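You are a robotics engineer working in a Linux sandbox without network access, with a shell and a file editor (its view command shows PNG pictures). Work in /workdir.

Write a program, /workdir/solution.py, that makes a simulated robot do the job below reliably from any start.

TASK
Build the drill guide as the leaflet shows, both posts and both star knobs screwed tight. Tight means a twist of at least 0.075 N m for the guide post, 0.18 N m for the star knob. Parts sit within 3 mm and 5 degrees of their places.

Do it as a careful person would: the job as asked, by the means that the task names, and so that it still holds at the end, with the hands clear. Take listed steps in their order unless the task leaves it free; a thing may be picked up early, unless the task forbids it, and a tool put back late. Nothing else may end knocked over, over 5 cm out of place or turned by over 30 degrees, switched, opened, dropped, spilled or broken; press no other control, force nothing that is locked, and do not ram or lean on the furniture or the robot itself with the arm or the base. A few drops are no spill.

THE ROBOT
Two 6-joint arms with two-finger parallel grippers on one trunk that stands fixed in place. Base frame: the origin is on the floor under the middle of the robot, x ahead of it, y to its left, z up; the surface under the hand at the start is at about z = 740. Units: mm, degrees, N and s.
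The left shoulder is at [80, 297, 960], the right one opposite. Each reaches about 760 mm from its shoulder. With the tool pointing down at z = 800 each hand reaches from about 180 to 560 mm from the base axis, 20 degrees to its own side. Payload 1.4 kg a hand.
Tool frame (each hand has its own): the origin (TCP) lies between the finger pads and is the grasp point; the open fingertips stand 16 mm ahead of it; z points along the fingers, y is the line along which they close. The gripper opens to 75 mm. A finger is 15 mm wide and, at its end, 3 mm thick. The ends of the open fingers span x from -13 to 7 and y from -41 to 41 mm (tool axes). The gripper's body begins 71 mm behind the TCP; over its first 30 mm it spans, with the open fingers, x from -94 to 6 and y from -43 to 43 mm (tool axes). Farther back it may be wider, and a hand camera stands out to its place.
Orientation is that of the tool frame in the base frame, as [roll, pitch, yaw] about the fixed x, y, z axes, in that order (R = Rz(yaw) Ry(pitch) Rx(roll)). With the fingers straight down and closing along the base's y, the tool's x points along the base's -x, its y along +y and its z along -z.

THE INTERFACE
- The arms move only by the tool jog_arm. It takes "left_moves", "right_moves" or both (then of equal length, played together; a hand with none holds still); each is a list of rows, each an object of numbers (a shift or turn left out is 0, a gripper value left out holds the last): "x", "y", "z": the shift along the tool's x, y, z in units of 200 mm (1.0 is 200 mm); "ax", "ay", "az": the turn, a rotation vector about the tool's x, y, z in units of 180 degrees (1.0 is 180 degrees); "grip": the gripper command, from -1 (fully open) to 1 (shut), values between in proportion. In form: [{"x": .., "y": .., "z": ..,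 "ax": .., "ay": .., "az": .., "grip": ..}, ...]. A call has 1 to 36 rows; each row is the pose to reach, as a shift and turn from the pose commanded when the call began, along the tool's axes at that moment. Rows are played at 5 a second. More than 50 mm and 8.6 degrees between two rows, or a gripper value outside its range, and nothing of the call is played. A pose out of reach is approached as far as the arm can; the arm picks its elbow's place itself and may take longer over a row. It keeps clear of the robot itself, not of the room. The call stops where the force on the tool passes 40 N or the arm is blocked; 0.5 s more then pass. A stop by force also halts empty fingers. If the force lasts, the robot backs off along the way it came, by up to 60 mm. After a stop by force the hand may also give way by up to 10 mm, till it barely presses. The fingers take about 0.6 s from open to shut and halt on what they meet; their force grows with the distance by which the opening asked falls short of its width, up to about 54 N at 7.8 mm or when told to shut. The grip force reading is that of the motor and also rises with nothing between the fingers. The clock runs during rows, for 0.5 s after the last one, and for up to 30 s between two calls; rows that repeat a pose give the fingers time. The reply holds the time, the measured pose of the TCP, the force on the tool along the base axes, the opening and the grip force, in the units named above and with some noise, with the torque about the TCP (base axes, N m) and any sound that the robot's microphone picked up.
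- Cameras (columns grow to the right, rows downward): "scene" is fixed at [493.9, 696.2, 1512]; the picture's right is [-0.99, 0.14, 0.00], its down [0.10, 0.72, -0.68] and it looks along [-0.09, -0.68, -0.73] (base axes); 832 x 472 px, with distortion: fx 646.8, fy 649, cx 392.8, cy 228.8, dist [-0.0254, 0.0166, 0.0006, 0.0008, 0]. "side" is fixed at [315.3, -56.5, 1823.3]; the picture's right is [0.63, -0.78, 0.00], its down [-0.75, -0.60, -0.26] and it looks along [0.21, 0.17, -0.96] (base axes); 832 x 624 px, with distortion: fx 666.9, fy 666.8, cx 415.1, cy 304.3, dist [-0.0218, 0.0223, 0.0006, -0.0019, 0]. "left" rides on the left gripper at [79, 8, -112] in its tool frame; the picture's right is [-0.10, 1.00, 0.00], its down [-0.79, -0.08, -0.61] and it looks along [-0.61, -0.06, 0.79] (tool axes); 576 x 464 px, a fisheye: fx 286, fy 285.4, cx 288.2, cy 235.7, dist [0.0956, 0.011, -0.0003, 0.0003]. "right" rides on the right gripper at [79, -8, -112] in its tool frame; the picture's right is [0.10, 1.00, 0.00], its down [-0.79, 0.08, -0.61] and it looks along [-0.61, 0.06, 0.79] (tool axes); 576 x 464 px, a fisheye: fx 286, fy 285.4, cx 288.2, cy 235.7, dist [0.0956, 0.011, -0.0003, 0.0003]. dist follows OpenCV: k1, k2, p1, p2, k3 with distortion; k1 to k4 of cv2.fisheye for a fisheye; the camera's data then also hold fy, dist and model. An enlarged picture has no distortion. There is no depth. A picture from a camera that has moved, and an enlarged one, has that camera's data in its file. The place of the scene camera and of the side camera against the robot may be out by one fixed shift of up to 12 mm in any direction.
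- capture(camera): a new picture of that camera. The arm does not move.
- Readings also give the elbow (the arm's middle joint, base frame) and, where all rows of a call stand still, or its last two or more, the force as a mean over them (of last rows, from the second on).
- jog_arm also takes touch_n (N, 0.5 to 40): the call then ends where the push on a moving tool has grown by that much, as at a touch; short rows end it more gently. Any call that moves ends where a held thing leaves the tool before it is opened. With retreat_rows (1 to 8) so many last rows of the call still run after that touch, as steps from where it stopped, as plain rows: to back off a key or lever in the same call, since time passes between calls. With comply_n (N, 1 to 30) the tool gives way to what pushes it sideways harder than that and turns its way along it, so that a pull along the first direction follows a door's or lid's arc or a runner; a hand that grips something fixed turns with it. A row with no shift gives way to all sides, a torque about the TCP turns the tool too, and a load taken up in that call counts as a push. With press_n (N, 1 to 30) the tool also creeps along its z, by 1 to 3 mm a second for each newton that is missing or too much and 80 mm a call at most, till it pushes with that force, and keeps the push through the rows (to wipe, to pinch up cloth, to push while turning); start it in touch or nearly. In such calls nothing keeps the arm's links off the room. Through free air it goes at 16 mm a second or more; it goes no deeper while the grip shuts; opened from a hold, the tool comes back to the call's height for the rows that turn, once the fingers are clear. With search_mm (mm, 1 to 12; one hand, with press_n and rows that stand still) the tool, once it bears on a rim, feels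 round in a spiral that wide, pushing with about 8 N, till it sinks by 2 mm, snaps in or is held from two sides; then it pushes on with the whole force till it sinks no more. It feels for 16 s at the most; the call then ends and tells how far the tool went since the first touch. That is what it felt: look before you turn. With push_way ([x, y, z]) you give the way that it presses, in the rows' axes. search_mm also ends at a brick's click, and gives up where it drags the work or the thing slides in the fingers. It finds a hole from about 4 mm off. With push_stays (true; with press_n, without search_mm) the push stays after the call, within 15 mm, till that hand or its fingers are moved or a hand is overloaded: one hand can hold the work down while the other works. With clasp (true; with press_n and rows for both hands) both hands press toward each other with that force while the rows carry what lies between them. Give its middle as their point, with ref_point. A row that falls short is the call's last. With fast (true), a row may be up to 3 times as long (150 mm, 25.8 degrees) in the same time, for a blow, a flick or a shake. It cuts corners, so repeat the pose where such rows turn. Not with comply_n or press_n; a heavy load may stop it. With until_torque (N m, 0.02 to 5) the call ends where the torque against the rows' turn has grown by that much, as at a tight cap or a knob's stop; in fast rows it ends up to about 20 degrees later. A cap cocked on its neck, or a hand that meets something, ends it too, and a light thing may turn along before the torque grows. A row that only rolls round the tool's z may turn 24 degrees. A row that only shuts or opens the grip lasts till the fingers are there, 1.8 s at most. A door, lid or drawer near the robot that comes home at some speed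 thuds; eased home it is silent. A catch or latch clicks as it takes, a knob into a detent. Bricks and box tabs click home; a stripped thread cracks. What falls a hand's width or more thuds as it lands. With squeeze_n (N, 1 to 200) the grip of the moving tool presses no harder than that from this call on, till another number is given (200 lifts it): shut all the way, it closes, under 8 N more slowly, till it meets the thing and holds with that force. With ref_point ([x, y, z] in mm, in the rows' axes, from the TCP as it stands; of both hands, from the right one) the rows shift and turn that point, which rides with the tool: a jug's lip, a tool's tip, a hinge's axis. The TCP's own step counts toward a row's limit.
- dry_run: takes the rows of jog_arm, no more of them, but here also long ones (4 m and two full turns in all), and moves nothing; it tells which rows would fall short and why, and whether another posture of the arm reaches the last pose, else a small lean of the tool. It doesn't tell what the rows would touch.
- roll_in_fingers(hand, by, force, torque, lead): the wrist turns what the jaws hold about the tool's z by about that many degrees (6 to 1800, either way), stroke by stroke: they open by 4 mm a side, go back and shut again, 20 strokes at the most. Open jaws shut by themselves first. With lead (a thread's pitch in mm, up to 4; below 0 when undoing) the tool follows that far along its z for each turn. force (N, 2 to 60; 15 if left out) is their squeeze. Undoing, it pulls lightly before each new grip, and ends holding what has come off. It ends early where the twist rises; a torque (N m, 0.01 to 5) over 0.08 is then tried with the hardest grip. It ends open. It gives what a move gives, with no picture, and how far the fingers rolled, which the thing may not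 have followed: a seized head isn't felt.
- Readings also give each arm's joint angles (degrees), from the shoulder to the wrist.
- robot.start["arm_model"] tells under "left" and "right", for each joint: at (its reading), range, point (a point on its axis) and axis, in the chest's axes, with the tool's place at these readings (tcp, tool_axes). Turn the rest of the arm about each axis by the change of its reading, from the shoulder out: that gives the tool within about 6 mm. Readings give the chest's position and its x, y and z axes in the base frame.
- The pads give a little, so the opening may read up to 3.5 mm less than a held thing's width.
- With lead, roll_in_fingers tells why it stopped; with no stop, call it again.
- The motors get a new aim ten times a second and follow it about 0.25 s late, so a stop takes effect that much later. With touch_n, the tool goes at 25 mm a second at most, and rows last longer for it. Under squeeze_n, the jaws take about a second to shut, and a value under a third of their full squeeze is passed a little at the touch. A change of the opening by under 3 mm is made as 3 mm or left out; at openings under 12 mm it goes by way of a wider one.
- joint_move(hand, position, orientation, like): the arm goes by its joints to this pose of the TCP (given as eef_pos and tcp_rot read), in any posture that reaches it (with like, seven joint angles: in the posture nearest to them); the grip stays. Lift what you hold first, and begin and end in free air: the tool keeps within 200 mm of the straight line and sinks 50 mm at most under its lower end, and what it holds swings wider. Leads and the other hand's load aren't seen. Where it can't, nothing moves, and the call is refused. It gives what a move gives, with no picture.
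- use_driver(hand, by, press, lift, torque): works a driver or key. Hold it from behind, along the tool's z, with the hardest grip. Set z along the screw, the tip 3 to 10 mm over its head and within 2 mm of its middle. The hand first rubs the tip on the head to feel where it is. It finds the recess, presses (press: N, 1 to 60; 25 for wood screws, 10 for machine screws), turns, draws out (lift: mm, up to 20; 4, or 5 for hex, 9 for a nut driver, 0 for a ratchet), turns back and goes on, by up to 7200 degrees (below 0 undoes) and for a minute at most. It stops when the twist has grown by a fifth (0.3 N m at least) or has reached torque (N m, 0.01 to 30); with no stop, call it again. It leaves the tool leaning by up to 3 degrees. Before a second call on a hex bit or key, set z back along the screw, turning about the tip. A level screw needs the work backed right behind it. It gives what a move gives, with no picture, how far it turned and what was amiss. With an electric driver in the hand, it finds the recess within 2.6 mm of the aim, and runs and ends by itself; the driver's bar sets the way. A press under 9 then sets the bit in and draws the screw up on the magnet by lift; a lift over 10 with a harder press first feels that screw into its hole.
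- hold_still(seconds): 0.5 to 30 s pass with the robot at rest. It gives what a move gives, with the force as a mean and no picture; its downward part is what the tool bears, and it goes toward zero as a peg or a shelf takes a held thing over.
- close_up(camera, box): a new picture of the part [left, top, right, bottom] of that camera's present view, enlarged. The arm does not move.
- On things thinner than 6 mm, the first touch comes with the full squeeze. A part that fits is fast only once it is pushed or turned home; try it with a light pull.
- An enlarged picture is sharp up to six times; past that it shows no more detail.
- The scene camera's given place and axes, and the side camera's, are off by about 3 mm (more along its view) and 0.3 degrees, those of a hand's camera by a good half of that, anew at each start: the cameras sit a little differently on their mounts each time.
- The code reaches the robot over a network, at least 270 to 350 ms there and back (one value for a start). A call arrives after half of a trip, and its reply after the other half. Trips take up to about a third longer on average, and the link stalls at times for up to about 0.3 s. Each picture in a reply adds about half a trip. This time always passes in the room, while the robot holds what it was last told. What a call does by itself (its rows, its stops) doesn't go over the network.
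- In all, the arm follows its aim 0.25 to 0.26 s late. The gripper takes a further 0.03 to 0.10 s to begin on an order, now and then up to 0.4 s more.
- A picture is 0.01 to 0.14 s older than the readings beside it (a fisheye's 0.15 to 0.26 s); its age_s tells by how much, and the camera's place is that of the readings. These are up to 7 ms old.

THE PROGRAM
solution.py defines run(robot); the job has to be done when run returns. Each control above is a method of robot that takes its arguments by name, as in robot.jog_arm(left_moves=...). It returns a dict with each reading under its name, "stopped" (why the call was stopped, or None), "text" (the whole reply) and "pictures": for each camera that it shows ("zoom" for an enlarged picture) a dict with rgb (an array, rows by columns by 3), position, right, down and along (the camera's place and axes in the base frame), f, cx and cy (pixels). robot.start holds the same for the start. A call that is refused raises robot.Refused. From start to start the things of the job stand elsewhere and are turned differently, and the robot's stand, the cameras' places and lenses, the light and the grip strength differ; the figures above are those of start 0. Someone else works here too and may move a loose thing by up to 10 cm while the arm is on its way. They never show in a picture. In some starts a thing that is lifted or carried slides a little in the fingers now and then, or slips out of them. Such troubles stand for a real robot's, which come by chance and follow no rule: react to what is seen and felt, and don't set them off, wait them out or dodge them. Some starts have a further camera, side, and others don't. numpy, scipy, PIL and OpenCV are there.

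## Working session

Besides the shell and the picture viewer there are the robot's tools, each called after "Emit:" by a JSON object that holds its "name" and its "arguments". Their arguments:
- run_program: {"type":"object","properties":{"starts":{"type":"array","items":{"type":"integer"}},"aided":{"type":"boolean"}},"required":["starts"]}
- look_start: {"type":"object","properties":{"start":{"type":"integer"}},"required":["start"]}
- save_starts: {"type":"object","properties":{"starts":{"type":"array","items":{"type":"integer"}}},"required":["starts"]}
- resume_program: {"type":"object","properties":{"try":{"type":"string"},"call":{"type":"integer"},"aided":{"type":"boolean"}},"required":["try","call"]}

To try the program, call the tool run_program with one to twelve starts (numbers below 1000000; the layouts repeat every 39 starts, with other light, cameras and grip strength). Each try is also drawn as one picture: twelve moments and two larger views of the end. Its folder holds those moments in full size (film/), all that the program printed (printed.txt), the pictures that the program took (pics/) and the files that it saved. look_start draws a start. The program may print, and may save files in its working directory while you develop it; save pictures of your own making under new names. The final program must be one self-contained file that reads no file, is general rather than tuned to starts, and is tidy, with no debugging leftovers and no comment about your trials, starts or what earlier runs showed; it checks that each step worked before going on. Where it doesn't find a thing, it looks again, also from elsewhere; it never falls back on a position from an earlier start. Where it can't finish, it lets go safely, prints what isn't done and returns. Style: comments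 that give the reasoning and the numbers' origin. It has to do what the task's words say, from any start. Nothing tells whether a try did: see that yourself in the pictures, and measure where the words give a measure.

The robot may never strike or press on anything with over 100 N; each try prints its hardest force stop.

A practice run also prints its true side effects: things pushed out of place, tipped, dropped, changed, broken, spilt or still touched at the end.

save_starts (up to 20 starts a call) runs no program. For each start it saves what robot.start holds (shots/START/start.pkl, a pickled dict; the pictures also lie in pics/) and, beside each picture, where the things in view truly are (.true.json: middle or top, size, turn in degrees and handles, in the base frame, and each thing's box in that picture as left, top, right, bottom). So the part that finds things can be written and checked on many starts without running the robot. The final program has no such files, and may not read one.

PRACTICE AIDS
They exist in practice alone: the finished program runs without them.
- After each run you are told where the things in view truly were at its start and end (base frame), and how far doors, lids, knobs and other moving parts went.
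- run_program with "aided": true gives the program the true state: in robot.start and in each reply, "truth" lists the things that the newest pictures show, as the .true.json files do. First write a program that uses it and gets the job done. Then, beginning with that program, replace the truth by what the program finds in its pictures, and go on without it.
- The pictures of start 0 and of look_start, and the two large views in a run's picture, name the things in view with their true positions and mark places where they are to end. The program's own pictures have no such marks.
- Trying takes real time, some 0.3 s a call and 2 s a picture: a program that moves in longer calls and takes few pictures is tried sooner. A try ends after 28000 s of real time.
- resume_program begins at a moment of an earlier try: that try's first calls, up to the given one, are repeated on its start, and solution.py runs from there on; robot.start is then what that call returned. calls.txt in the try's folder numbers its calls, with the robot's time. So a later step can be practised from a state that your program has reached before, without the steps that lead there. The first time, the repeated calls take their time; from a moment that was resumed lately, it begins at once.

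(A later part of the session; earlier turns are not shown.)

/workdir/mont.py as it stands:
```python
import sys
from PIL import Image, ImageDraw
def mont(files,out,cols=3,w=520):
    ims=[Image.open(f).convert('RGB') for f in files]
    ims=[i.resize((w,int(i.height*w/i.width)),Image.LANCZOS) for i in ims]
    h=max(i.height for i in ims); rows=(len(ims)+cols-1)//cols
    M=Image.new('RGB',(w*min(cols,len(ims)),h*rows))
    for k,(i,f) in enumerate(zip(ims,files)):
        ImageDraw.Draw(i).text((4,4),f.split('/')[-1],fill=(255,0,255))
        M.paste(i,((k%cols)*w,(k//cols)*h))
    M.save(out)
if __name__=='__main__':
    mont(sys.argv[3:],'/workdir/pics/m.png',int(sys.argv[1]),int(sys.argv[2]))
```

```bash
cd /workdir; ls runs/043_start133/ov | sed -n 1,400p | awk -F_ '$1+0>=64 && $1+0<=97' | tr '\n' ' '; sed -n 1,330p src/d_finding.py
```

```text
0065_l2.jpg 0066_l0.jpg 0066_l1.jpg 0066_l2.jpg 0066_l3.jpg 0066_l4.jpg 0066_l5.jpg 0066_l6.jpg 0066_l7.jpg 0066_l8.jpg 0066_l9.jpg 0067_l2.jpg 0067_l3.jpg 0067_l4.jpg 0067_l5.jpg 0067_l6.jpg 0067_l7.jpg 0068_l0.jpg 0068_l1.jpg 0068_l2.jpg 0068_l3.jpg 0068_l8.jpg 0068_l9.jpg 0069_l4.jpg 0069_l5.jpg 0069_l6.jpg 0069_l7.jpg 0069_l8.jpg 0069_l9.jpg 0071_r0.jpg 0072_r0.jpg 0072_r1.jpg 0072_r2.jpg 0072_r3.jpg 0072_r4.jpg 0072_r5.jpg 0072_r6.jpg 0072_r7.jpg 0072_r8.jpg 0072_r9.jpg 0073_r0.jpg 0073_r1.jpg 0073_r2.jpg 0073_r3.jpg 0073_r4.jpg 0073_r5.jpg 0074_r0.jpg 0074_r1.jpg 0074_r6.jpg 0074_r7.jpg 0074_r8.jpg 0074_r9.jpg 0075_r2.jpg 0075_r3.jpg 0075_r4.jpg 0075_r5.jpg 0075_r6.jpg 0075_r7.jpg 0075_r8.jpg 0078_r9.jpg 0079_r0.jpg 0080_r0.jpg 0080_r1.jpg 0080_r2.jpg 0080_r3.jpg 0080_r4.jpg 0080_r5.jpg 0080_r6.jpg 0080_r7.jpg 0080_r8.jpg 0080_r9.jpg 0081_r0.jpg 0081_r1.jpg 0081_r2.jpg 0081_r3.jpg 0081_r4.jpg 0081_r5.jpg 0081_r6.jpg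 0082_r0.jpg 0082_r1.jpg 0082_r2.jpg 0082_r7.jpg 0082_r8.jpg 0082_r9.jpg 0083_r3.jpg 0083_r4.jpg 0083_r5.jpg 0083_r6.jpg 0083_r7.jpg 0083_r8.jpg 0086_l9.jpg 0087_l0.jpg 0088_l0.jpg 0088_l1.jpg 0088_l2.jpg 0088_l3.jpg 0088_l4.jpg 0088_l5.jpg 0088_l6.jpg 0088_l7.jpg 0088_l8.jpg 0088_l9.jpg 0089_l0.jpg 0089_l1.jpg 0089_l2.jpg 0089_l3.jpg 0089_l4.jpg 0089_l5.jpg 0090_l0.jpg 0090_l1.jpg 0090_l6.jpg 0090_l7.jpg 0090_l8.jpg 0090_l9.jpg 0091_l2.jpg 0091_l3.jpg 0091_l4.jpg 0091_l5.jpg 0091_l6.jpg 0091_l7.jpg 0093_l8.jpg 0094_l9.jpg 0096_l0.jpg 0096_l1.jpg 0096_l2.jpg 0096_l3.jpg 0096_l4.jpg 0096_l5.jpg 0096_l6.jpg 0096_l7.jpg 

# ---------------------------------------------------------------------------------------------
# Finding the things on the table
# ---------------------------------------------------------------------------------------------

COUNTS = {"base": 1, "carriage": 1, "yoke": 1, "insert": 1, "seat": 2, "knob": 2, "spring": 2,
          "rack": 1, "bush": 1, "post": 2}
RACK_SLOTS = (("post", 0, 6), ("post", -65, 6), ("bush", 60, 14))   # x along the rack, and z
REST_HEIGHT = 14.0      # of the carriage's lowest point, as it lies on its rest
# The tilts at which a part may come to lie after a fall: leaning on something, on its side, upside
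# down. Springs and the yoke are the same either way up.
FALLEN = {"base": [], "carriage": [20, 90], "yoke": [], "insert": [25, 90, 155, 180], "seat": [25, 90, 155, 180],
          "knob": [25, 55, 90, 180], "spring": [65, 90], "bush": [45, 80, 180], "post": [90]}
LYING = {kind: tilt for kind, tilts in FALLEN.items() for tilt in tilts if abs(tilt - 90) < 20}
FLOORS = {"base": PLATE, "rack": 34.0}      # the heights of the flat tops that a part may fall on
Fallen = collections.namedtuple("Fallen", "kind near radius")      # and where it is likely to lie
SURE = 0.5              # chance likenesses seldom get a support this high
FAIR = 0.42             # enough to list a thing until a better match for it turns up
CELL = 3.0              # mm between the points of a grid over the table
GRID = np.stack(np.meshgrid(np.arange(101, 860, CELL), np.arange(-630, 630, CELL), TABLE), 3)[:, :, 0]
REACH = 720.0           # beyond this from both shoulders nothing can be picked up

# Poses to look from: x, y (to the hand's own side), azimuth and tilt. The camera sees from about
# the tilt to 40 degrees beyond it, so the first two cover the table's near and far half.
LOOKOUTS = ((360, 215, 0, 8), (450, 200, 0, 26), (400, 60, -20, 15), (400, 400, 0, 15),
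            (290, 250, 0, 0), (480, 60, -25, 30), (480, 380, 20, 30))
LOOKOUT_HEIGHT = 1030.0     # 85 mm over the finished guide


class Finder(Cell):
    def in_reach(self, points):
        far = np.min([norm((points - arm.shoulder)[..., :2]) for arm in self.arms], 0)
        return (far < REACH) & (points[..., 0] > 120)

    def loose(self, kind):
        """The things of that kind that are neither built in nor held."""
        return [t for t in self.of_kind(kind) if not t.fitted and t.parent not in self.arms]

    def all_found(self, kind):
        return len(self.of_kind(kind)) == COUNTS[kind] and all(t.proof > SURE for t in self.loose(kind))

    def unexplained(self, view, points, seen, but=()):
        """Which of the points show neither the robot nor a thing that is surely there, but for those named."""
        arm, eye = view.arm, view.arm.camera.pose[:3, 3]
        known = [(t.shape, t.pose) for t in self.things if t not in but
                 and (t in seen or t.root.proof > SURE or t.parent in seen + self.arms or t.kind == "rest")]
        return ~(hidden(points, eye, arm.solids()[:3], 3) | hidden(points, eye, known, 4)
                 | hidden(points, eye, self.other(arm).solids(), 25))

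    def amid_table(self, view, patch, seen):
        """Whether mostly table shows round a patch of the picture. Round the leaflet's drawings it
        doesn't: the table keeps its tint within 0.12 even in shadow, and paper is 0.18 or more off."""
        inner, outer = (cv2.dilate(np.uint8(patch), np.ones((size, size))) for size in (5, 15))
        ring = np.argwhere(outer > inner)
        ring = ring[self.unexplained(view, view.on_level(ring[:, ::-1], TABLE), seen)]
        return (norm(view.tint[tuple(ring.T)] - view.arm.table_tint) < 0.15).sum() >= 0.5 * len(ring)

    def blob_guesses(self, view, mask, kinds, seen, fallen):
        """Takes the largest unexplained patch that has the size of one of these kinds out of the
        mask, and returns each kind that it might be, with its pose."""
        # What has fallen may lie on the base or on the rack, unless it is of the base's own colour.
        stands = [t for t in self.things
                  if t.kind in FLOORS and fallen and fallen.kind in kinds and "base" not in kinds]
        behind = stands + self.of_kind("rest") * (bool(fallen) and "knob" not in kinds)     # its shadows are black
        mask[rows, columns] = self.unexplained(view, view.on_level(np.c_[columns, rows], TABLE), seen, behind)
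        count, labels = cv2.connectedComponents(cv2.morphologyEx(np.uint8(mask), cv2.MORPH_CLOSE, np.ones((3, 3))))
        sizes = np.bincount(labels.ravel())
        for label in sorted((i for i in range(1, count) if sizes[i] > 20), key=lambda i: -sizes[i]):
            blob, guesses = np.argwhere(labels == label)[:, ::-1], []
            centre = view.on_level([blob.mean(0)], TABLE)
            floor = max([0] + [FLOORS[t.kind] for t in stands if t.shape.distance(
                apply(inv(t.pose), view.on_level([blob.mean(0)], TABLE + FLOORS[t.kind] + 8) - 10 * UP))[0] < 0])
            for kind in kinds:
                shape, postures = SHAPES[kind], [(0, 0)] * (kind != "bush" and not floor)
                if fallen and kind == fallen.kind and norm((centre[0] - fallen.near)[:2]) < fallen.radius:
                    postures += [(0, 3)] + [
                        (turn, tilt) for tilt in FALLEN[kind] for turn in range(0, 360, 30 if tilt < 180 else 360)
                        if turn % 180 == 90 or kind != "spring"]
                for turn, tilt in postures:
                    raised = shift(z=floor + REST_HEIGHT * (kind == "carriage" and not tilt))
                    level = apply(raised @ shape.resting(UP, 0, tilt), shape.coloured)[:, 2].mean()
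                    spots = view.on_level(blob, level)[:, :2]
                    longest = np.linalg.eigh(np.cov(spots.T))[1][:, 1]
                    T = raised @ shape.resting(spots.mean(0), heading(longest) + turn, tilt)
                    area = ConvexHull(view.pixels_of(apply(T, shape.coloured))).volume
                    if self.in_reach(T[:3, 3]) and 0.2 < len(blob) / area < 1.7:
                        guesses.append((kind, T))
            # The carriage is raised, and may show against the leaflet.
            if guesses and ("carriage" in kinds or self.amid_table(view, labels == label, seen)):
                mask[labels == label] = False
                return guesses
        return []

    def laid_flat(self, view, image, height, seen, but=()):
        """The image as if it showed the grid at that height over the table, and where that is unexplained."""
        points = GRID.reshape(-1, 3) + height * UP
        pixels = view.pixels_of(points)
        usable = view.within(pixels, 8)
        usable[usable] = self.unexplained(view, points[usable], seen, but)
        flat = cv2.remap(image, np.float32(pixels).reshape(len(GRID), -1, 2), None, cv2.INTER_LINEAR)
        return flat, usable.reshape(GRID.shape[:2])

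    def peaks(self, scores, least, apart):
        """The three best places of the grid, each with the index of its best score."""
        best = scores.max(0) * self.in_reach(GRID)
        for _ in range(3):
            at = np.unravel_index(best.argmax(), best.shape)
            self.note("  peak", GRID[at], scores.argmax(0)[at], best[at])  # DBG
            if best[at] > least:
                yield GRID[at], scores.argmax(0)[at]
            best[norm(GRID - GRID[at]) < apart] = 0

    def post_guesses(self, view, seen):
        """A fallen post may lie across other things, so it is sought as a straight grey streak with
        other hues 12 mm to either side."""
        low = [t for t in self.things if t.middle[2] < TABLE + 33 and t.kind != "post"]
        tint, usable = self.laid_flat(view, view.tint - view.arm.table_tint, 10, seen, low)
        grey, scores = usable & (tint[..., 1] > 0.05) & (np.abs(tint[..., 0]) < 0.3), []
        for turn in range(0, 180, 3):
            along, across = spun(turn)[:2, :2].T
            flanks = [cv2.warpAffine(tint, np.c_[np.eye(2), side / CELL * across], tint.shape[1::-1])
                      for side in (-12, 12)]
            contrast = np.minimum(*(norm(tint - flank) for flank in flanks))
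            ends = np.round(28 + np.outer([-28, 28], along)).astype(int).tolist()
            line = cv2.line(np.zeros((57, 57), np.float32), *ends, 1.0)
            scores.append(cv2.filter2D(np.float32(grey * contrast / (contrast + 0.1)), -1, line / line.sum()))
        for point, i in self.peaks(np.array(scores), 0.25, 70):
            yield [("post", shift(z=4) @ SHAPES["post"].resting(point, 3 * i + turn, 90) @ shift(z=run))
                   for turn in (-90, 90) for run in (-20, 0, 20)]

    def rack_guesses(self, view, seen):
        """The rack is of the table's own colour, so it is sought by its outline: the picture is laid
        flat at the heights of its top and its foot, and a rectangle is slid over both."""
        length, width, height = 2 * SHAPES["rack"].bounds[1]
        half, slopes = 36, []
        for z in (height, 0):
            flat, usable = self.laid_flat(view, view.log.mean(2), z, seen)
            slopes.append([cv2.Sobel(flat, -1, *order) / 8 * usable for order in ((1, 0), (0, 1))])
        scores = np.zeros((45, *GRID.shape[:2]))
        for i, (turn, sides) in itertools.product(range(45), ((0, (length, width)), (90, (width, length)))):
            T, lines = spun(4 * i + turn), np.zeros((2 * half + 1,) * 2, np.float32)
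            for side in (-1, 1):
                ends = apply(T, np.c_[np.array([(-1, side), (1, side)]) * sides / 2, [0, 0]])
                cv2.line(lines, *np.round(ends[:, :2] / CELL + half).astype(int).tolist(), 1.0)
            lines *= sides[0] / (length + width) / lines.sum()
            for weight, (gx, gy) in zip((1, 0.5), slopes):
                clear = (np.abs(gx * T[0, 1] + gy * T[1, 1]) - np.abs(gx * T[0, 0] + gy * T[1, 0])).clip(0)
                scores[i] += weight * cv2.filter2D(np.float32(clear / (clear + 0.03)), -1, lines)
        for point, i in self.peaks(scores * (GRID[..., 0] > 260), 0.25, 15):
            yield [("rack", shift(*point) @ spun(4 * i + turn)) for turn in (0, 180)]

    def stand_in(self, rack, kind, x, z):
        """Lists a part as standing in that hole of the rack."""
        part = Thing(self.belief, kind, rack, shift(x, 0, z), spread(0.7, 0.3, 1.5 * (kind == "post"), 0))
        self.things = self.things + [part]
        return part

    def enter(self, kind, T, seen):
        """Lists a thing at a rough pose: as a known one that was near there, as the least sure one if
        all of its kind are known already, and else as a new one. Returns it and what stands in it."""
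        sigma = spread(100, 0.1, 0.05, {"rack": 3, "knob": 15}.get(kind, 8) * bool(SHAPES[kind].period))
        if lean(T) > 1:     # it has fallen, and may lie on something
            sigma = spread(100, 4, 3, 3 if kind == "post" else 10)
        near = [t for t in self.loose(kind) if t not in seen and norm(t.pose[:3, 3] - T[:3, 3]) < 25]
        if near or len(self.of_kind(kind)) == COUNTS[kind]:
            thing = min(near or self.loose(kind), key=lambda t: t.proof)
            thing.proof *= not near
            flipped = kind == "base" and thing.pose[:3, 0] @ T[:3, 0] < 0
            thing.put(None, T @ spun(180 * flipped), np.zeros(6))
        else:
            thing = Thing(self.belief, kind, None, T, np.zeros(6))
            self.things = self.things + [thing]
            for slot in RACK_SLOTS * (kind == "rack"):
                self.stand_in(thing, *slot)
        thing.loosen(sigma)
        if kind == "knob" and lean(T) > 1:      # it rolls, and stops with its lobes anywhere
            self.belief.loosen(thing, spread(0, 0, 0, 15))
        return [thing] + [t for t in self.things if t.parent is thing]

    def let_rest(self, part):
        """One view tells the height of a fallen part only to about 6 mm. But each half of it that seems
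        to be in the surface under it, or hardly above that, rests on it."""
        skin = part.shape.skin
        floor = max([0] + [FLOORS[t.kind] for t in self.things if t.kind in FLOORS and (
            np.abs(apply(inv(t.pose) @ part.pose, skin))[:, :2] < t.shape.bounds[1][:2] + 5).all()])
        upper = skin[:, 2] > part.shape.bounds[0][2]
        for half in sorted((skin[upper], skin[~upper]), key=lambda half: apply(part.pose, half)[:, 2].min()):
            up = part.pose[2, :3]
            lowest = half[(half @ up).argmin()]
            height = apply(part.pose, lowest)[2] - TABLE - floor
            if height < 3:
                self.belief.observe(np.r_[up, cross(lowest, up)] @ part.sway(), -height, 0.3)

    def plausible(self, view, part):
        """Whether a thing whose outline fits the view may truly be there."""
        skin, blockers = apply(part.pose, part.shape.skin), functools.partial(self.blockers, view.arm, part)
        # A sliver of an outline fits almost any edge, so nearly half of the thing has to show.
        shown = view.within(view.pixels_of(skin)) & ~hidden(skin, view.arm.camera.pose[:3, 3], blockers(), -1)
        # Small things also fit the lettering on the base, but for their colour.
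        painted = lean(part.pose) < 1 or Fit(view, part, blockers).colour_share(("black", "steel")) > 0.33
        work = [t for t in self.things if t is not part and (t.fitted or t.kind == "base" and t.proof > SURE)]
        inside = np.any([t.shape.distance(apply(inv(t.pose), skin)) < -1.5 for t in work], 0)
        self.note("    plausible %.2f" % shown.mean(), painted, inside.mean())  # DBG
        return shown.mean() > 0.45 and painted and inside.mean() < 0.1

    def choose(self, view, part, options, least=0.4):
        """Gives the part the one of the options that the view fits best, if it fits any. Each has the
        arguments for put()."""
        def support(option):
            part.put(*option)
            return part.support if self.fit(view, [part], least) else 0

        supports = []
        for option in options:
            with self.belief.trial():
                supports.append(support(option))
        self.note("choose", part.kind, np.array(supports))  # DBG
        return any(supports) and support(options[np.argmax(supports)]) > 0

    @staticmethod
    def on_table(part, poses, sigma):
        """Options for a fallen part. Sigma has the errors of each pose in its columns, in the room's axes."""
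        return [(None, T, adjoint(inv(T) @ shift(*apply(T, part.shape.bounds[0]))) @ sigma) for T in poses]

    @staticmethod
    def in_hole(rack, kind, x, z):
        """Options for a part that has dropped back into its hole. A post may also catch in the mouth: with
        10 mm of its 10 mm wide thread in a 13 mm hole, it leans by 25 to 30 degrees."""
        slanted = pose(rot([27 * DEG, 0, 0])) @ shift(z=-10)
        return [(rack, shift(x, 0, z), spread(1.5, 0.5, 1.5 * (kind == "post"), 0))] + [
            (rack, shift(x, 0, FLOORS["rack"]) @ spun(azimuth) @ slanted, spread(1.5, 1.5, 4.5, 0))
            for azimuth in range(0, 360, 20) if kind == "post"]

    def check_holes(self, arm, kind):
        """A part that slips as it is drawn out of the rack may drop back. Returns those that did."""
        found = []
        for rack, (belongs, x, z) in itertools.product(self.of_kind("rack"), RACK_SLOTS):
            taken = any(t.parent is rack and abs(t.local[0, 3] - x) < 20 and t.proof > SURE for t in self.things)
            if belongs == kind and not taken and not self.all_found(kind):
                options, new = self.in_hole(rack, kind, x, z), len(self.of_kind(kind)) < COUNTS[kind]
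                part = self.stand_in(rack, kind, x, z) if new else min(self.loose(kind), key=lambda t: t.proof)
                view = self.picture(arm, np.vstack([apply(rack.pose @ T, part.shape.skin) for _, T, _ in options]), 20)
                if self.choose(view, part, options, max(FAIR, part.proof + 0.03)):
                    found.append(part)
                    self.tell(part)  # DBG
                elif new:
                    self.forget(part)
                self.note("HOLE", kind, x, part in found, part.support)  # DBG
        return found

    def identify(self, arm, guesses, seen):
        """Tries the guesses in one enlarged picture. Enters the best and returns it, if it matches."""
        points = [apply(T, SHAPES[kind].skin) for kind, T in guesses]
        points += [apply(T, [(-65, 0, POST_LENGTH)]) for kind, T in guesses if kind == "rack"]
        view = self.picture(arm, np.vstack(points), 15)
        best, things = (0, None), self.things
        for kind, T in guesses:
            # With more freedom a fallen thing fits a little better, and only a dropped one is likely to lie.
            dropped = len(self.of_kind(kind)) < COUNTS[kind] or any(t.lies for t in self.loose(kind))
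            handicap = 0.05 * (lean(T) > 1) + 0.15 * (lean(T) > 1 and not dropped)
            with self.belief.trial():
                group = self.enter(kind, T, seen)
                least = max(FAIR, group[0].proof + 0.08)
                found = self.fit(view, group if kind == "rack" else group[:1], 0.3)
                support = sum(t.support for t in found) / (len(group) if kind == "rack" else 1)
                self.note("  try", kind, T[:2, 3], "%.0f %.2f" % (lean(T), support))  # DBG
                if group[0] in found and support - handicap > max(least, best[0]) and self.plausible(view, group[0]):
                    best = support - handicap, (kind, T)
            self.things = things
        if best[1] is None:
            return []
        kind, T = best[1]
        group = self.enter(kind, T, seen)
        self.fit(view, group, 0.3)
        if group[0].lies and kind != "post":     # it looks much the same end for end
            view = self.picture(arm, apply(group[0].pose, group[0].shape.skin), 30)
            poses = [group[0].pose, group[0].end_for_end]
            self.choose(view, group[0], self.on_table(group[0], poses, np.diag(spread(4, 3, 2, 2))))
        if lean(T) > 1 and kind != "post":
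            self.let_rest(group[0])
        [self.tell(t) for t in group]  # DBG
        if kind == "carriage" and lean(T) < 1:
            for rest in self.of_kind("rest"):
                self.forget(rest)
            self.things = self.things + [
                Thing(self.belief, "rest", None, shift(z=-REST_HEIGHT) @ group[0].pose, np.zeros(6))]
        return group

    def scan(self, arm, fallen=None):
        """Looks over the table: checks the known things, and enters new and moved ones. What may have
        fallen is also sought lying. Returns the things that it saw."""
        view = self.picture(arm)
        if arm.table_tint is None:
            # From a lookout, the middle of the picture's upper half is nearly all table.
            arm.table_tint = np.median(view.tint[60:200, 160:420], (0, 1))
        standing = [t for t in self.things if t.kind != "rest" and t.parent not in self.arms]
        seen = self.fit(view, sorted(standing, key=lambda t: (t.kind != "base", t.parent is not None)))
        for thing in standing:
            # Before a doubtful thing is sought elsewhere, its own place gets a closer look.
            if (thing.proof < SURE and not thing.fitted and view.within(view.pixels_of([thing.middle]), 20)[0]
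                    and not hidden(thing.middle[None], arm.camera.pose[:3, 3], arm.solids()[:3])[0]):
                seen += self.look(arm, [thing], border=20, doubts=(4,))

        def seek(*kinds):
            mask = view.painted(SHAPES[kinds[0]].colour)
            for _ in range(6):
                wanted = [kind for kind in kinds if not self.all_found(kind)]
                guesses = wanted and self.blob_guesses(view, mask, wanted, seen, fallen)
                if not guesses:
                    break
                seen.extend(self.identify(arm, guesses, seen))

        # The base comes first: its outline also tells how the camera truly stands to the table.
        seek("base", "carriage")
        for kind in ("yoke", "insert", "seat"):
            seek(kind)
        if all(rack.missed and len(self.family(rack)) > 1 for rack in self.of_kind("rack")):
            for guesses in self.rack_guesses(view, seen):
                seen += self.identify(arm, guesses, seen)
                if any(t.kind == "rack" for t in seen):
                    break
        if fallen:
            seen += self.check_holes(arm, fallen.kind)
        seek("knob", "spring")
        if fallen and fallen.kind == "post":
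            for guesses in self.post_guesses(view, seen):
                if not self.all_found("post"):
                    seen += self.identify(arm, guesses, seen)
```

```bash
cd /workdir; d=runs/043_start133; grep -E "^ *(6[5-9]|7[0-9]|8[0-9]) " $d/log.txt | grep -E "peak|try post|plausible|believed" | awk '!/try post/ || $NF>0.4' | cut -c1-120 | head -50; python3 mont.py 3 500 $d/ov/0065_l2.jpg $d/ov/0066_l5.jpg $d/ov/0075_r8.jpg $d/ov/0078_r9.jpg $d/ov/0081_r6.jpg $d/ov/0096_l7.jpg
```

```text
 66    97   peak [404. -39. 740.] 13 0.65321326
 67    97   try post [489.87  30.54] 90 0.42
 67    97   try post [474.33  17.95] 90 0.42
 67    97   try post [458.79   5.37] 90 0.42
 67    97   peak [722. -54. 740.] 31 0.5301531
 68    97   try post [716.22  56.35] 90 0.43
 68    97   try post [717.26  36.38] 90 0.45
 68    97   try post [718.31  16.4 ] 90 0.45
 68    97   try post [ 727.78 -164.35] 90 0.41
 68    97   peak [ 452. -594.  740.] 0 0.49873778
 72   106   peak [401. -30. 740.] 10 0.73255306
 73   106   peak [338. -66. 740.] 10 0.46146098
 74   106   peak [ 776. -225.  740.] 0 0.4399095
 75   106   try post [ 886.5 -225. ] 90 0.46
 75   106   try post [ 866.5 -225. ] 90 0.46
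 75   106   try post [ 846.5 -225. ] 90 0.46
 75   106   try post [ 665.5 -225. ] 90 0.49
 75   106     plausible 1.00 True 0.0
 75   106   try post [ 685.5 -225. ] 90 0.49
 75   106   try post [ 705.5 -225. ] 90 0.48
 75   106    post believed [ 826.48 -217.38  752.54] foot 749.1 lean 87.8 true [398. -34. 765.] [737. 792.] 77 -53.0
 80   117   peak [713. 102. 740.] 31 0.5150257
 81   117   try post [707.22 212.35] 90 0.46
 81   117   try post [708.26 192.38] 90 0.48
 81   117     plausible 0.97 True 0.0
 81   117   try post [709.31 172.4 ] 90 0.48
 81   117     plausible 0.97 True 0.0
 81   117   try post [718.78  -8.35] 90 0.46
 81   117   try post [717.74  11.62] 90 0.46
 81   117   try post [716.69  31.6 ] 90 0.46
 81   117    post believed [720.65  61.29 749.46] foot 749.0 lean 89.7 true [602. 186. 836.] [746. 927.] 0 -18.0
 81   117   peak [776. 234. 740.] 11 0.50401425
 82   117   try post [868.67 294.18] 90 0.49
 82   117   try post [851.9  283.29] 90 0.50
 82   117   try post [835.13 272.4 ] 90 0.52
 82   117   try post [683.33 173.82] 90 0.54
 82   117   try post [700.1  184.71] 90 0.54
 82   117   try post [716.87 195.6 ] 90 0.53
 82   117   peak [719.  21. 740.] 31 0.4911188
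 83   117   try post [713.22 131.35] 90 0.44
 83   117   try post [714.26 111.38] 90 0.42
 83   117   try post [715.31  91.4 ] 90 0.43
 83   117   try post [724.78 -89.35] 90 0.47
 83   117   try post [723.74 -69.38] 90 0.48
 88   130   peak [ 731. -114.  740.] 33 0.55970913
 89   130   peak [ 497. -594.  740.] 0 0.46328256
```

View /workdir/pics/m.png

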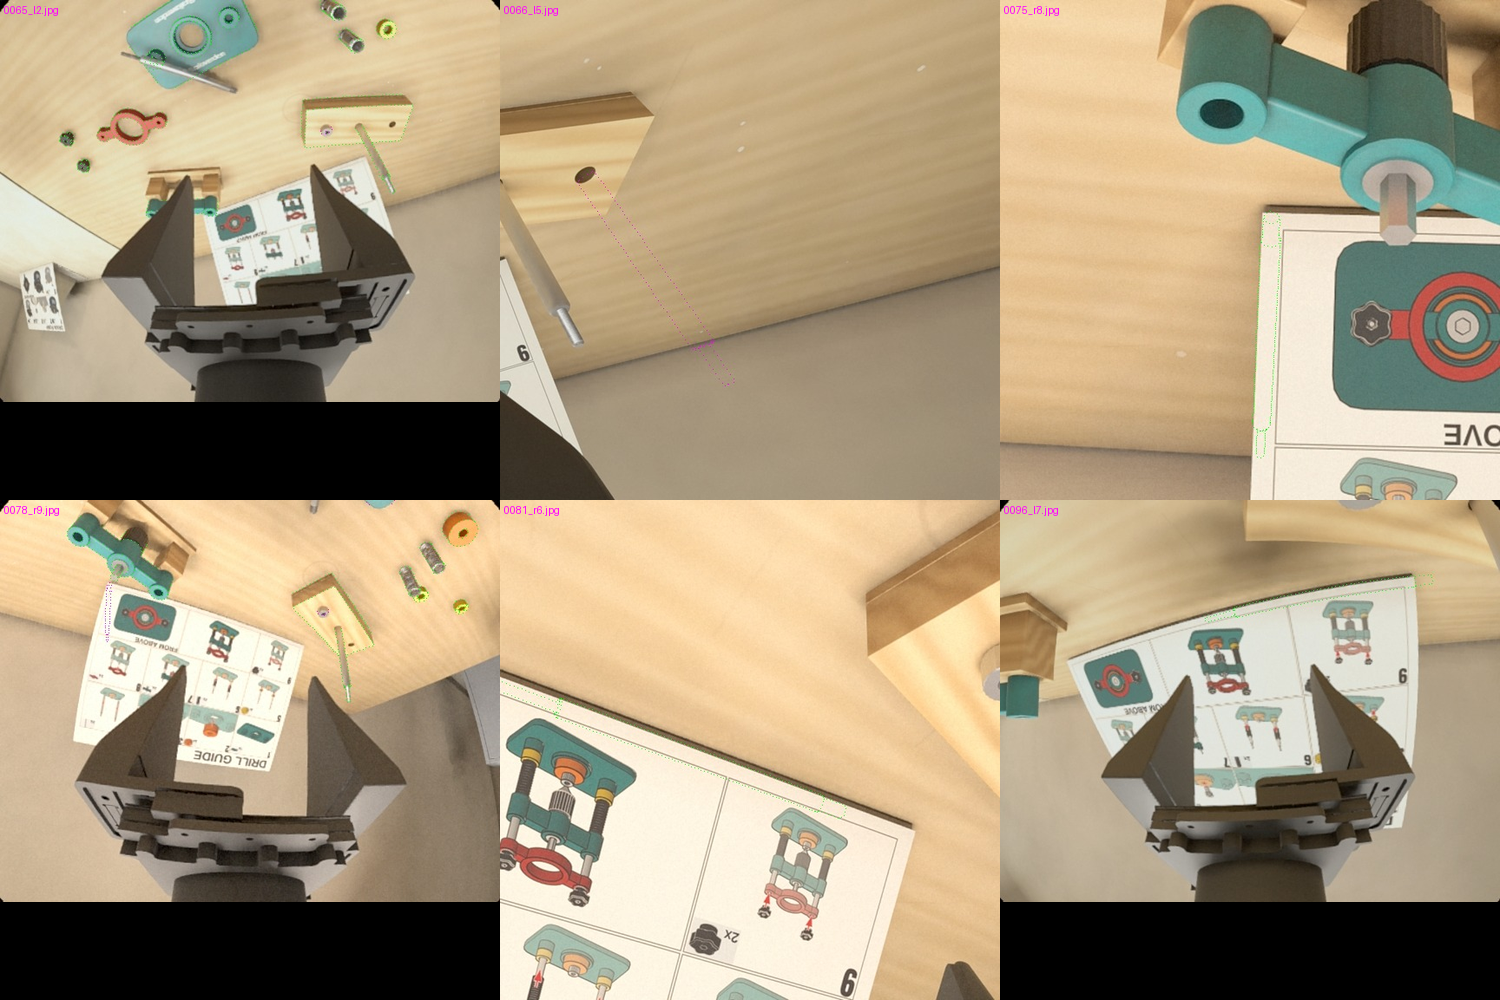

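```bash
cd /workdir; d=runs/043_start132; grep -E "^ *(11[4-9]|120|13[89]|14[0-2]) " $d/log.txt | grep -vE "try |peak|TEXT" | grep -E "post|FAILED|travel" | cut -c1-120 | head -40; ls $d/ov | awk -F_ '$1+0>=113 && $1+0<=120' | tr '\n' ' '; sed -n 330,398p src/d_finding.py
```

```text
115   205   fit right post sup 0.38 n 144 sur 1.1 col 1.00 False
115   205   fit right post sup 0.35 n 55 sur 0.3 col 1.00 False
116   205   fit right post sup 0.54 n 300 sur 2.9 col 1.00 True
117   205   fit right post sup 0.36 n 144 sur 1.2 col 1.00 False
117   205   fit right post sup 0.36 n 144 sur 0.9 col 1.00 DOUBT4False
118   205   fit right post sup 0.11 n 272 sur 0.2 col 1.00 False
118   205   fit right post sup 0.09 n 112 sur 1.4 col 1.00 False
118   205   fit right post sup 0.08 n 113 sur 2.4 col 1.00 False
118   205   fit right post sup 0.10 n 313 sur 5.4 col 1.00 False
118   205   fit right post sup 0.09 n 282 sur 4.3 col 1.00 False
118   205   fit right post sup 0.08 n 284 sur 3.1 col 1.00 False
118   205   fit right post sup 0.11 n 278 sur 0.4 col 1.00 False
118   205   fit right post sup 0.06 n 155 sur 3.5 col 1.00 False
118   205   fit right post sup 0.07 n 146 sur 3.7 col 1.00 False
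118   205   fit right post sup 0.11 n 147 sur 4.1 col 1.00 False
118   205   fit right post sup 0.10 n 236 sur 2.9 col 1.00 False
118   205   fit right post sup 0.10 n 239 sur 3.6 col 1.00 False
118   205   fit right post sup 0.12 n 196 sur 4.2 col 1.00 False
118   205   fit right post sup 0.10 n 206 sur 6.7 col 1.00 False
118   205   fit right post sup 0.13 n 103 sur 4.7 col 1.00 False
118   205   fit right post sup 0.10 n 116 sur 2.9 col 1.00 False
118   205   fit right post sup 0.14 n 83 sur 2.6 col 1.00 False
118   205   fit right post sup 0.12 n 88 sur 2.0 col 1.00 False
118   205   fit right post sup 0.11 n 83 sur 1.9 col 1.00 False
118   205 choose post [0 0 0 0 0 0 0 0 0 0 0 0 0 0 0 0 0 0 0]
118   205 HOLE post -65 False 0.36
119   205   fit right post sup 0.61 n 166 sur 3.5 col 1.00 True
119   205   fit right post sup 0.62 n 155 sur 3.6 col 1.00 True
119   205   fit right post sup 0.36 n 164 sur 3.3 col 1.00 True
119   205   fit right post sup 0.44 n 160 sur 3.5 col 1.00 True
119   205   fit right post sup 0.69 n 126 sur 3.5 col 1.00 True
119   205   fit right post sup 0.68 n 138 sur 3.5 col 1.00 True
119   205   fit right post sup 0.69 n 126 sur 3.5 col 1.00 True
119   205    post believed [ 368.52 -103.15  761.9 ] foot 767.6 lean 93.6 true [ 349. -128.  751.] [737. 766.] 95 -4.0
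120   205   fit right post sup 0.69 n 126 sur 0.7 col 1.00 True
120   205 FAILED things have moved round the post
120   205 plan post left -32.13 (90, -42, 90, 0)
120   205 relay post right -1.9 (270, 90, 30, 0) to [ 270.99 -389.95  746.  ] 90
120   205 travel right 2 8 [ 336.68 -146.37  857.56] 18
139   252   fit right post sup 0.40 n 144 sur 0.9 col 1.00 False
0113_r0.jpg 0113_r1.jpg 0113_r2.jpg 0113_r5.jpg 0113_r6.jpg 0113_r7.jpg 0113_r8.jpg 0113_r9.jpg 0115_r3.jpg 0116_r4.jpg 0117_r5.jpg 0118_r0.jpg 0118_r1.jpg 0118_r2.jpg 0118_r3.jpg 0118_r4.jpg 0118_r5.jpg 0118_r6.jpg 0118_r7.jpg 0118_r8.jpg 0118_r9.jpg 0119_r0.jpg 0119_r1.jpg 0119_r5.jpg 0119_r6.jpg 0119_r7.jpg 0119_r8.jpg 0119_r9.jpg 0120_r2.jpg                     seen += self.identify(arm, guesses, seen)
        elif fallen and SHAPES[fallen.kind].colour == "steel":
            seek(fallen.kind)
        return seen

    def lookouts(self):
        """The arms and poses to look over the table from."""
        for x, y, azimuth, tilt in LOOKOUTS:
            for arm in self.arms[::-1]:
                side = np.sign(arm.shoulder[1])
                yield arm, tool_pose((x, y * side, LOOKOUT_HEIGHT), azimuth * side, tilt)

    def park(self, arm):
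        """Takes the hand out of the other's way, high up at its own side."""
        side = np.sign(arm.shoulder[1])
        T = tool_pose((330, 400 * side, LOOKOUT_HEIGHT), 20 * side, 10)
        if norm(arm.pose[:3, 3] - T[:3, 3]) > 30:
            self.travel(arm, T)

    def go_looking(self, arm, T):
        """Goes to a lookout; False if there is no room."""
        q = arm.posture(T, 0)
        if q is None or self.room(arm, q, alone=True) < 25:
            return False
        with contextlib.suppress(Blocked):
            if self.room(arm, q) < 30:
                self.park(self.other(arm))
            self.travel(arm, T, None if arm.held else 75)
            return True
        return False

    def watch_from_aside(self, helper, points, things, keep_off, line=None):
        """Brings the free hand's camera to see the points from across a line: by default that of the other
        hand's view, whose shapes at work are keep_off. False, with the hand parked, if there is no such place."""
        middle = points.mean(0)
        line = unit((middle - self.other(helper).camera.pose[:3, 3] if line is None else line) * [1, 1, 0])
        solids = self.other(helper).solids() + self.fixtures
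        solids += [(t.shape, t.pose) for t in self.things if t not in things]
        rated = []
        for azimuth, dip, far in itertools.product(range(-120, 121, 12), (15, 25, 38, 52), (220, 275, 330, 390)):
            way = apply(spun(azimuth), [np.cos(dip * DEG), 0, -np.sin(dip * DEG)])
            # The points are to appear 20 degrees above the picture's middle, clear of the fingers.
            T = tool_pose((0, 0, 0), azimuth, 90 - dip - 18)
            T = shift(*(middle - far * way - apply(T, helper.mount[:3, 3]))) @ T
            q = helper.posture(T)
            if q is not None and q[2] < 148 * DEG:      # folded farther, the arm meets the trunk
                across = abs(cross(line, unit(way * [1, 1, 0]))[2])
                rated.append((min(across, 0.95) - abs(dip - 25) / 150 - far / 600 - 0.05 * abs(q[5])
                              - hidden(points, middle - far * way, solids).mean(), T, q))
        blocked = []
        for _, T, q in sorted(rated, key=lambda r: -r[0]):
            if (len(blocked) < 5 and all(norm(q - other) > 25 * DEG for other in blocked)
                    and self.room(helper, q, 75) > 25 and clearance(helper.solids(q, 75), keep_off, 45) >= 45):
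                with contextlib.suppress(Blocked):
                    self.travel(helper, T, 75, persist=False)
                    self.note("viewpoint", _, q / DEG)  # DBG
                    return True
                blocked.append(q)
        self.note("no viewpoint")  # DBG
        self.park(helper)
        return False

    def from_aside(self, points, things, line):
        """Brings one hand after the other, the nearer first, to see the points from across the line."""
        for arm in sorted(self.arms, key=lambda a: norm(a.shoulder - points.mean(0))):
            self.park(self.other(arm))
            if self.watch_from_aside(arm, points, things, [], line):
                yield arm
```

```bash
cd /workdir; d=runs/043_start132; python3 mont.py 3 500 $d/ov/0113_r9.jpg $d/ov/0115_r3.jpg $d/ov/0117_r5.jpg $d/ov/0116_r4.jpg $d/ov/0119_r1.jpg $d/ov/0120_r2.jpg; sed -n 480,623p src/b_vision.py
```

```text
class Fit:
    """Matches one thing's edges in one view, and corrects the filter by what it finds."""

    def __init__(self, view, thing, blockers):
        self.original, self.view, self.thing = view, view, thing
        self.belief, self.camera = thing.belief, view.arm.camera
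        self.blockers = blockers    # gives the shapes, with their poses, that may hide the thing
        self.limit = 110            # pixels; it is sought no farther than this from its believed place
        sheen = thing.kind == "post" and thing.lies
        self.shape = SHAPES["sheen"] if sheen else thing.shape
        factor = min(self.shape.finest * norm(thing.middle - self.camera.pose[:3, 3]) / view.f[0], 1)
        if factor < 0.83 or sheen:
            self.view = view.reduced(factor, sheen)
            self.limit *= factor

    def outline(self, offset=np.eye(4), spacing=3.0):
        """The pixels, normals and trust of the visible edges, and how each pixel moves with the thing."""
        world = shift(z=self.shape.raised) @ self.thing.pose
        T = inv(self.camera.pose) @ world
        self.scale = self.view.f[0] / norm(apply(T, self.shape.bounds[0]))
        eye = self.camera.pose[:3, 3]
        points, ways, trust = self.shape.edges(apply(inv(world @ offset), eye), max(spacing / self.scale, 0.7))
        points, ways = apply(offset, points), ways @ offset[:3, :3].T
        seen = apply(T, points)[:, 2] > 20
        seen &= ~hidden(apply(world, points), eye, self.blockers())
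        points, ways, trust = points[seen], ways[seen], trust[seen]
        pixels = self.view.project(apply(T, points))
        slopes = np.stack([(self.view.project(apply(T, points + 0.01 * axis)) - pixels) / 0.01
                           for axis in np.eye(3)], 2)
        along = unit(np.einsum("nij,nj->ni", slopes, ways))
        motion = np.concatenate([slopes, np.cross(points[:, None], slopes)], 2)
        if isinstance(self.thing.parent, Limb):
            trust = np.where(trust < 0.1, 0.7, trust)       # in the air it has no shadow
        elif lean(world) > 45:      # fallen over, it touches the table elsewhere
            trust = np.where(apply(world, points)[:, 2] < TABLE + 2, 0.05, np.where(trust < 0.1, 1, trust))
        return pixels, along[:, ::-1] * [1, -1], trust, motion

    def sway(self):
        """How the thing moves against the camera with each of the filter's unknowns."""
        return self.thing.sway() - adjoint(inv(self.thing.pose) @ self.camera.pose) @ self.camera.sway()

    def solve(self, J, offsets, weights, robust):
        """One step of the iterated filter, from offsets that the pixels show along the rows of J."""
        H = self.sway()
        cross = self.belief.cov @ H.T
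        prior = H @ cross
        offsets = offsets + J @ H @ self.change
        fitted = H @ self.change
        for _ in range(4):
            misses = offsets - J @ fitted
            w = weights / (1 + (misses / robust) ** 2) ** 2
            A = J.T @ (J * w[:, None])
            gain = np.linalg.inv(np.eye(6) + A @ prior)
            pull = gain @ J.T @ (w * offsets)
            fitted = prior @ pull
        self.belief.correct(cross @ pull - self.change)
        self.change, self.surprise = cross @ pull, np.sqrt(max(pull @ prior @ pull, 0))
        self.gained = cross @ gain @ A @ cross.T
        return offsets - J @ fitted

    def open_turns(self):
        """The axes about which the filter is unsure of the thing by over 4 degrees, as rows for
        solve(), and a list of angles to try about them, each with the motion that it makes."""
        H = self.sway()
        cov = H @ self.belief.cov @ H.T
        axes = np.eye(6)[3:6 if self.thing.shape.period else 5]
        variances, ways = np.linalg.eigh(axes @ cov @ axes.T)
        wide = variances > (4 * DEG) ** 2
        axes, variances = ways.T[wide] @ axes, variances[wide]
        counts = np.minimum(2 * np.sqrt(variances) / DEG, (self.thing.shape.period or 180) / 2) // 5
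        grid = itertools.product(*(np.arange(-n, n + 1) * 5 * DEG for n in counts))
        return axes, [(np.array(angles), cov @ axes.T @ (angles / variances)) for angles in grid]

    def place(self, limit, axes, turns):
        """Slides the outline, with each of the turns, over the picture as far as the filter is
        unsure, and takes the best match. False if the thing is out of sight."""
        pixels, normals, _, motion = self.outline(spacing=5)
        if self.view.within(pixels).sum() < 10:
            return False
        G = motion.mean(0) @ self.sway()
        unsure = G @ self.belief.cov @ G.T + 4 * np.eye(2)
        reach = int(min(3.5 * np.sqrt(np.linalg.eigvalsh(unsure)[1]), limit))
        grid = np.stack(np.meshgrid(*[np.arange(-reach, reach + 1)] * 2), 2) + G @ self.change
        likely = np.exp(-0.012 * np.einsum("ijk,kl,ijl->ij", grid, np.linalg.inv(unsure), grid))
        best = -1, None, None
        for angles, change in turns:
            outline = self.outline(step(change), 5)[:2] if change.any() else (pixels, normals)
            if len(outline[0]) > 0.5 * len(pixels):
                score = self.view.match(*outline, reach) * likely
                if score.max() > best[0]:
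                    row, column = np.unravel_index(score.argmax(), score.shape)
                    best = score.max(), angles, np.array([column, row]) - reach
        _, angles, slide = best
        firm = np.full(len(axes), DEG ** -2)
        if angles.any():
            self.solve(axes, angles, firm, np.inf)
            motion = self.outline(spacing=5)[3]
        if len(motion):
            self.solve(np.r_[motion.mean(0), axes], np.r_[slide, 0 * angles], np.r_[1, 1, firm], np.inf)
        return True

    def run(self):
        """Finds the thing near its believed pose and sets support: the share of its edges seen."""
        self.change = np.zeros(len(self.belief.cov))
        self.support, self.count, self.surprise = 0.0, 0, 0.0
        axes, turns = self.open_turns()
        if not self.place(self.limit, axes, turns) or not self.place(12, axes, [turns[len(turns) // 2]]):
            return self
        for reach in (7, 5, 4, 3, 3, 2, 2):
            pixels, normals, trust, motion = self.outline()
            inside = self.view.within(pixels)
            if inside.sum() < 12:
                self.support = 0.0
                return self
            normals, trust = normals[inside], trust[inside]
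            offsets, clarity = self.view.nearest_edges(pixels[inside], normals, reach)
            # Neighbouring points err alike, so all of them count as 30 at the most.
            error = np.hypot(0.3, 0.12 * self.scale) * max(1, reach / 4)
            weights = trust * clarity * min(0.4, 30 / trust.sum()) / error ** 2
            near = max(0.35 * reach, 0.3 * self.scale)
            misses = self.solve(np.einsum("ni,nij->nj", normals, motion[inside]), offsets, weights, near)
            self.support = (trust * clarity / (1 + (misses / (1.5 * near)) ** 4)).sum() / trust.sum()
            self.count = trust.sum()
        return self

    def colour_share(self, colours=tuple(View.TINTS)):
        """The share of the pixels inside the thing's outline that have its colour, if that is one of these."""
        view, shape, world, camera = self.original, self.thing.shape, self.thing.pose, self.camera.pose
        if shape.colour not in colours:
            return 1.0
        outline = view.pixels_of(apply(world, shape.skin))
        low, high = outline.min(0).clip(1), outline.max(0).clip(1, [view.width - 2, view.height - 2])
        pixels = np.stack(np.meshgrid(*np.linspace(low, high, 25).T), 2).reshape(-1, 2).round()
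        pixels = pixels[view.within(pixels, 0)]
        eye, rays = camera[:3, 3], view.rays(pixels) @ camera[:3, :3].T
        far = norm(apply(world, shape.bounds[0]) - eye)
        inside = hidden(eye + rays * (far + shape.bounds[2]), eye, [(shape, world)], -0.5)
        inside &= ~hidden(eye + rays * far, eye, self.blockers())
        columns, rows = pixels[inside].astype(int).T
        return view.painted(shape.colour)[rows, columns].mean() if len(rows) > 10 else 0.3

    def keep(self):
        cov = self.belief.cov - self.gained
        self.belief.cov = (cov + cov.T) / 2
```

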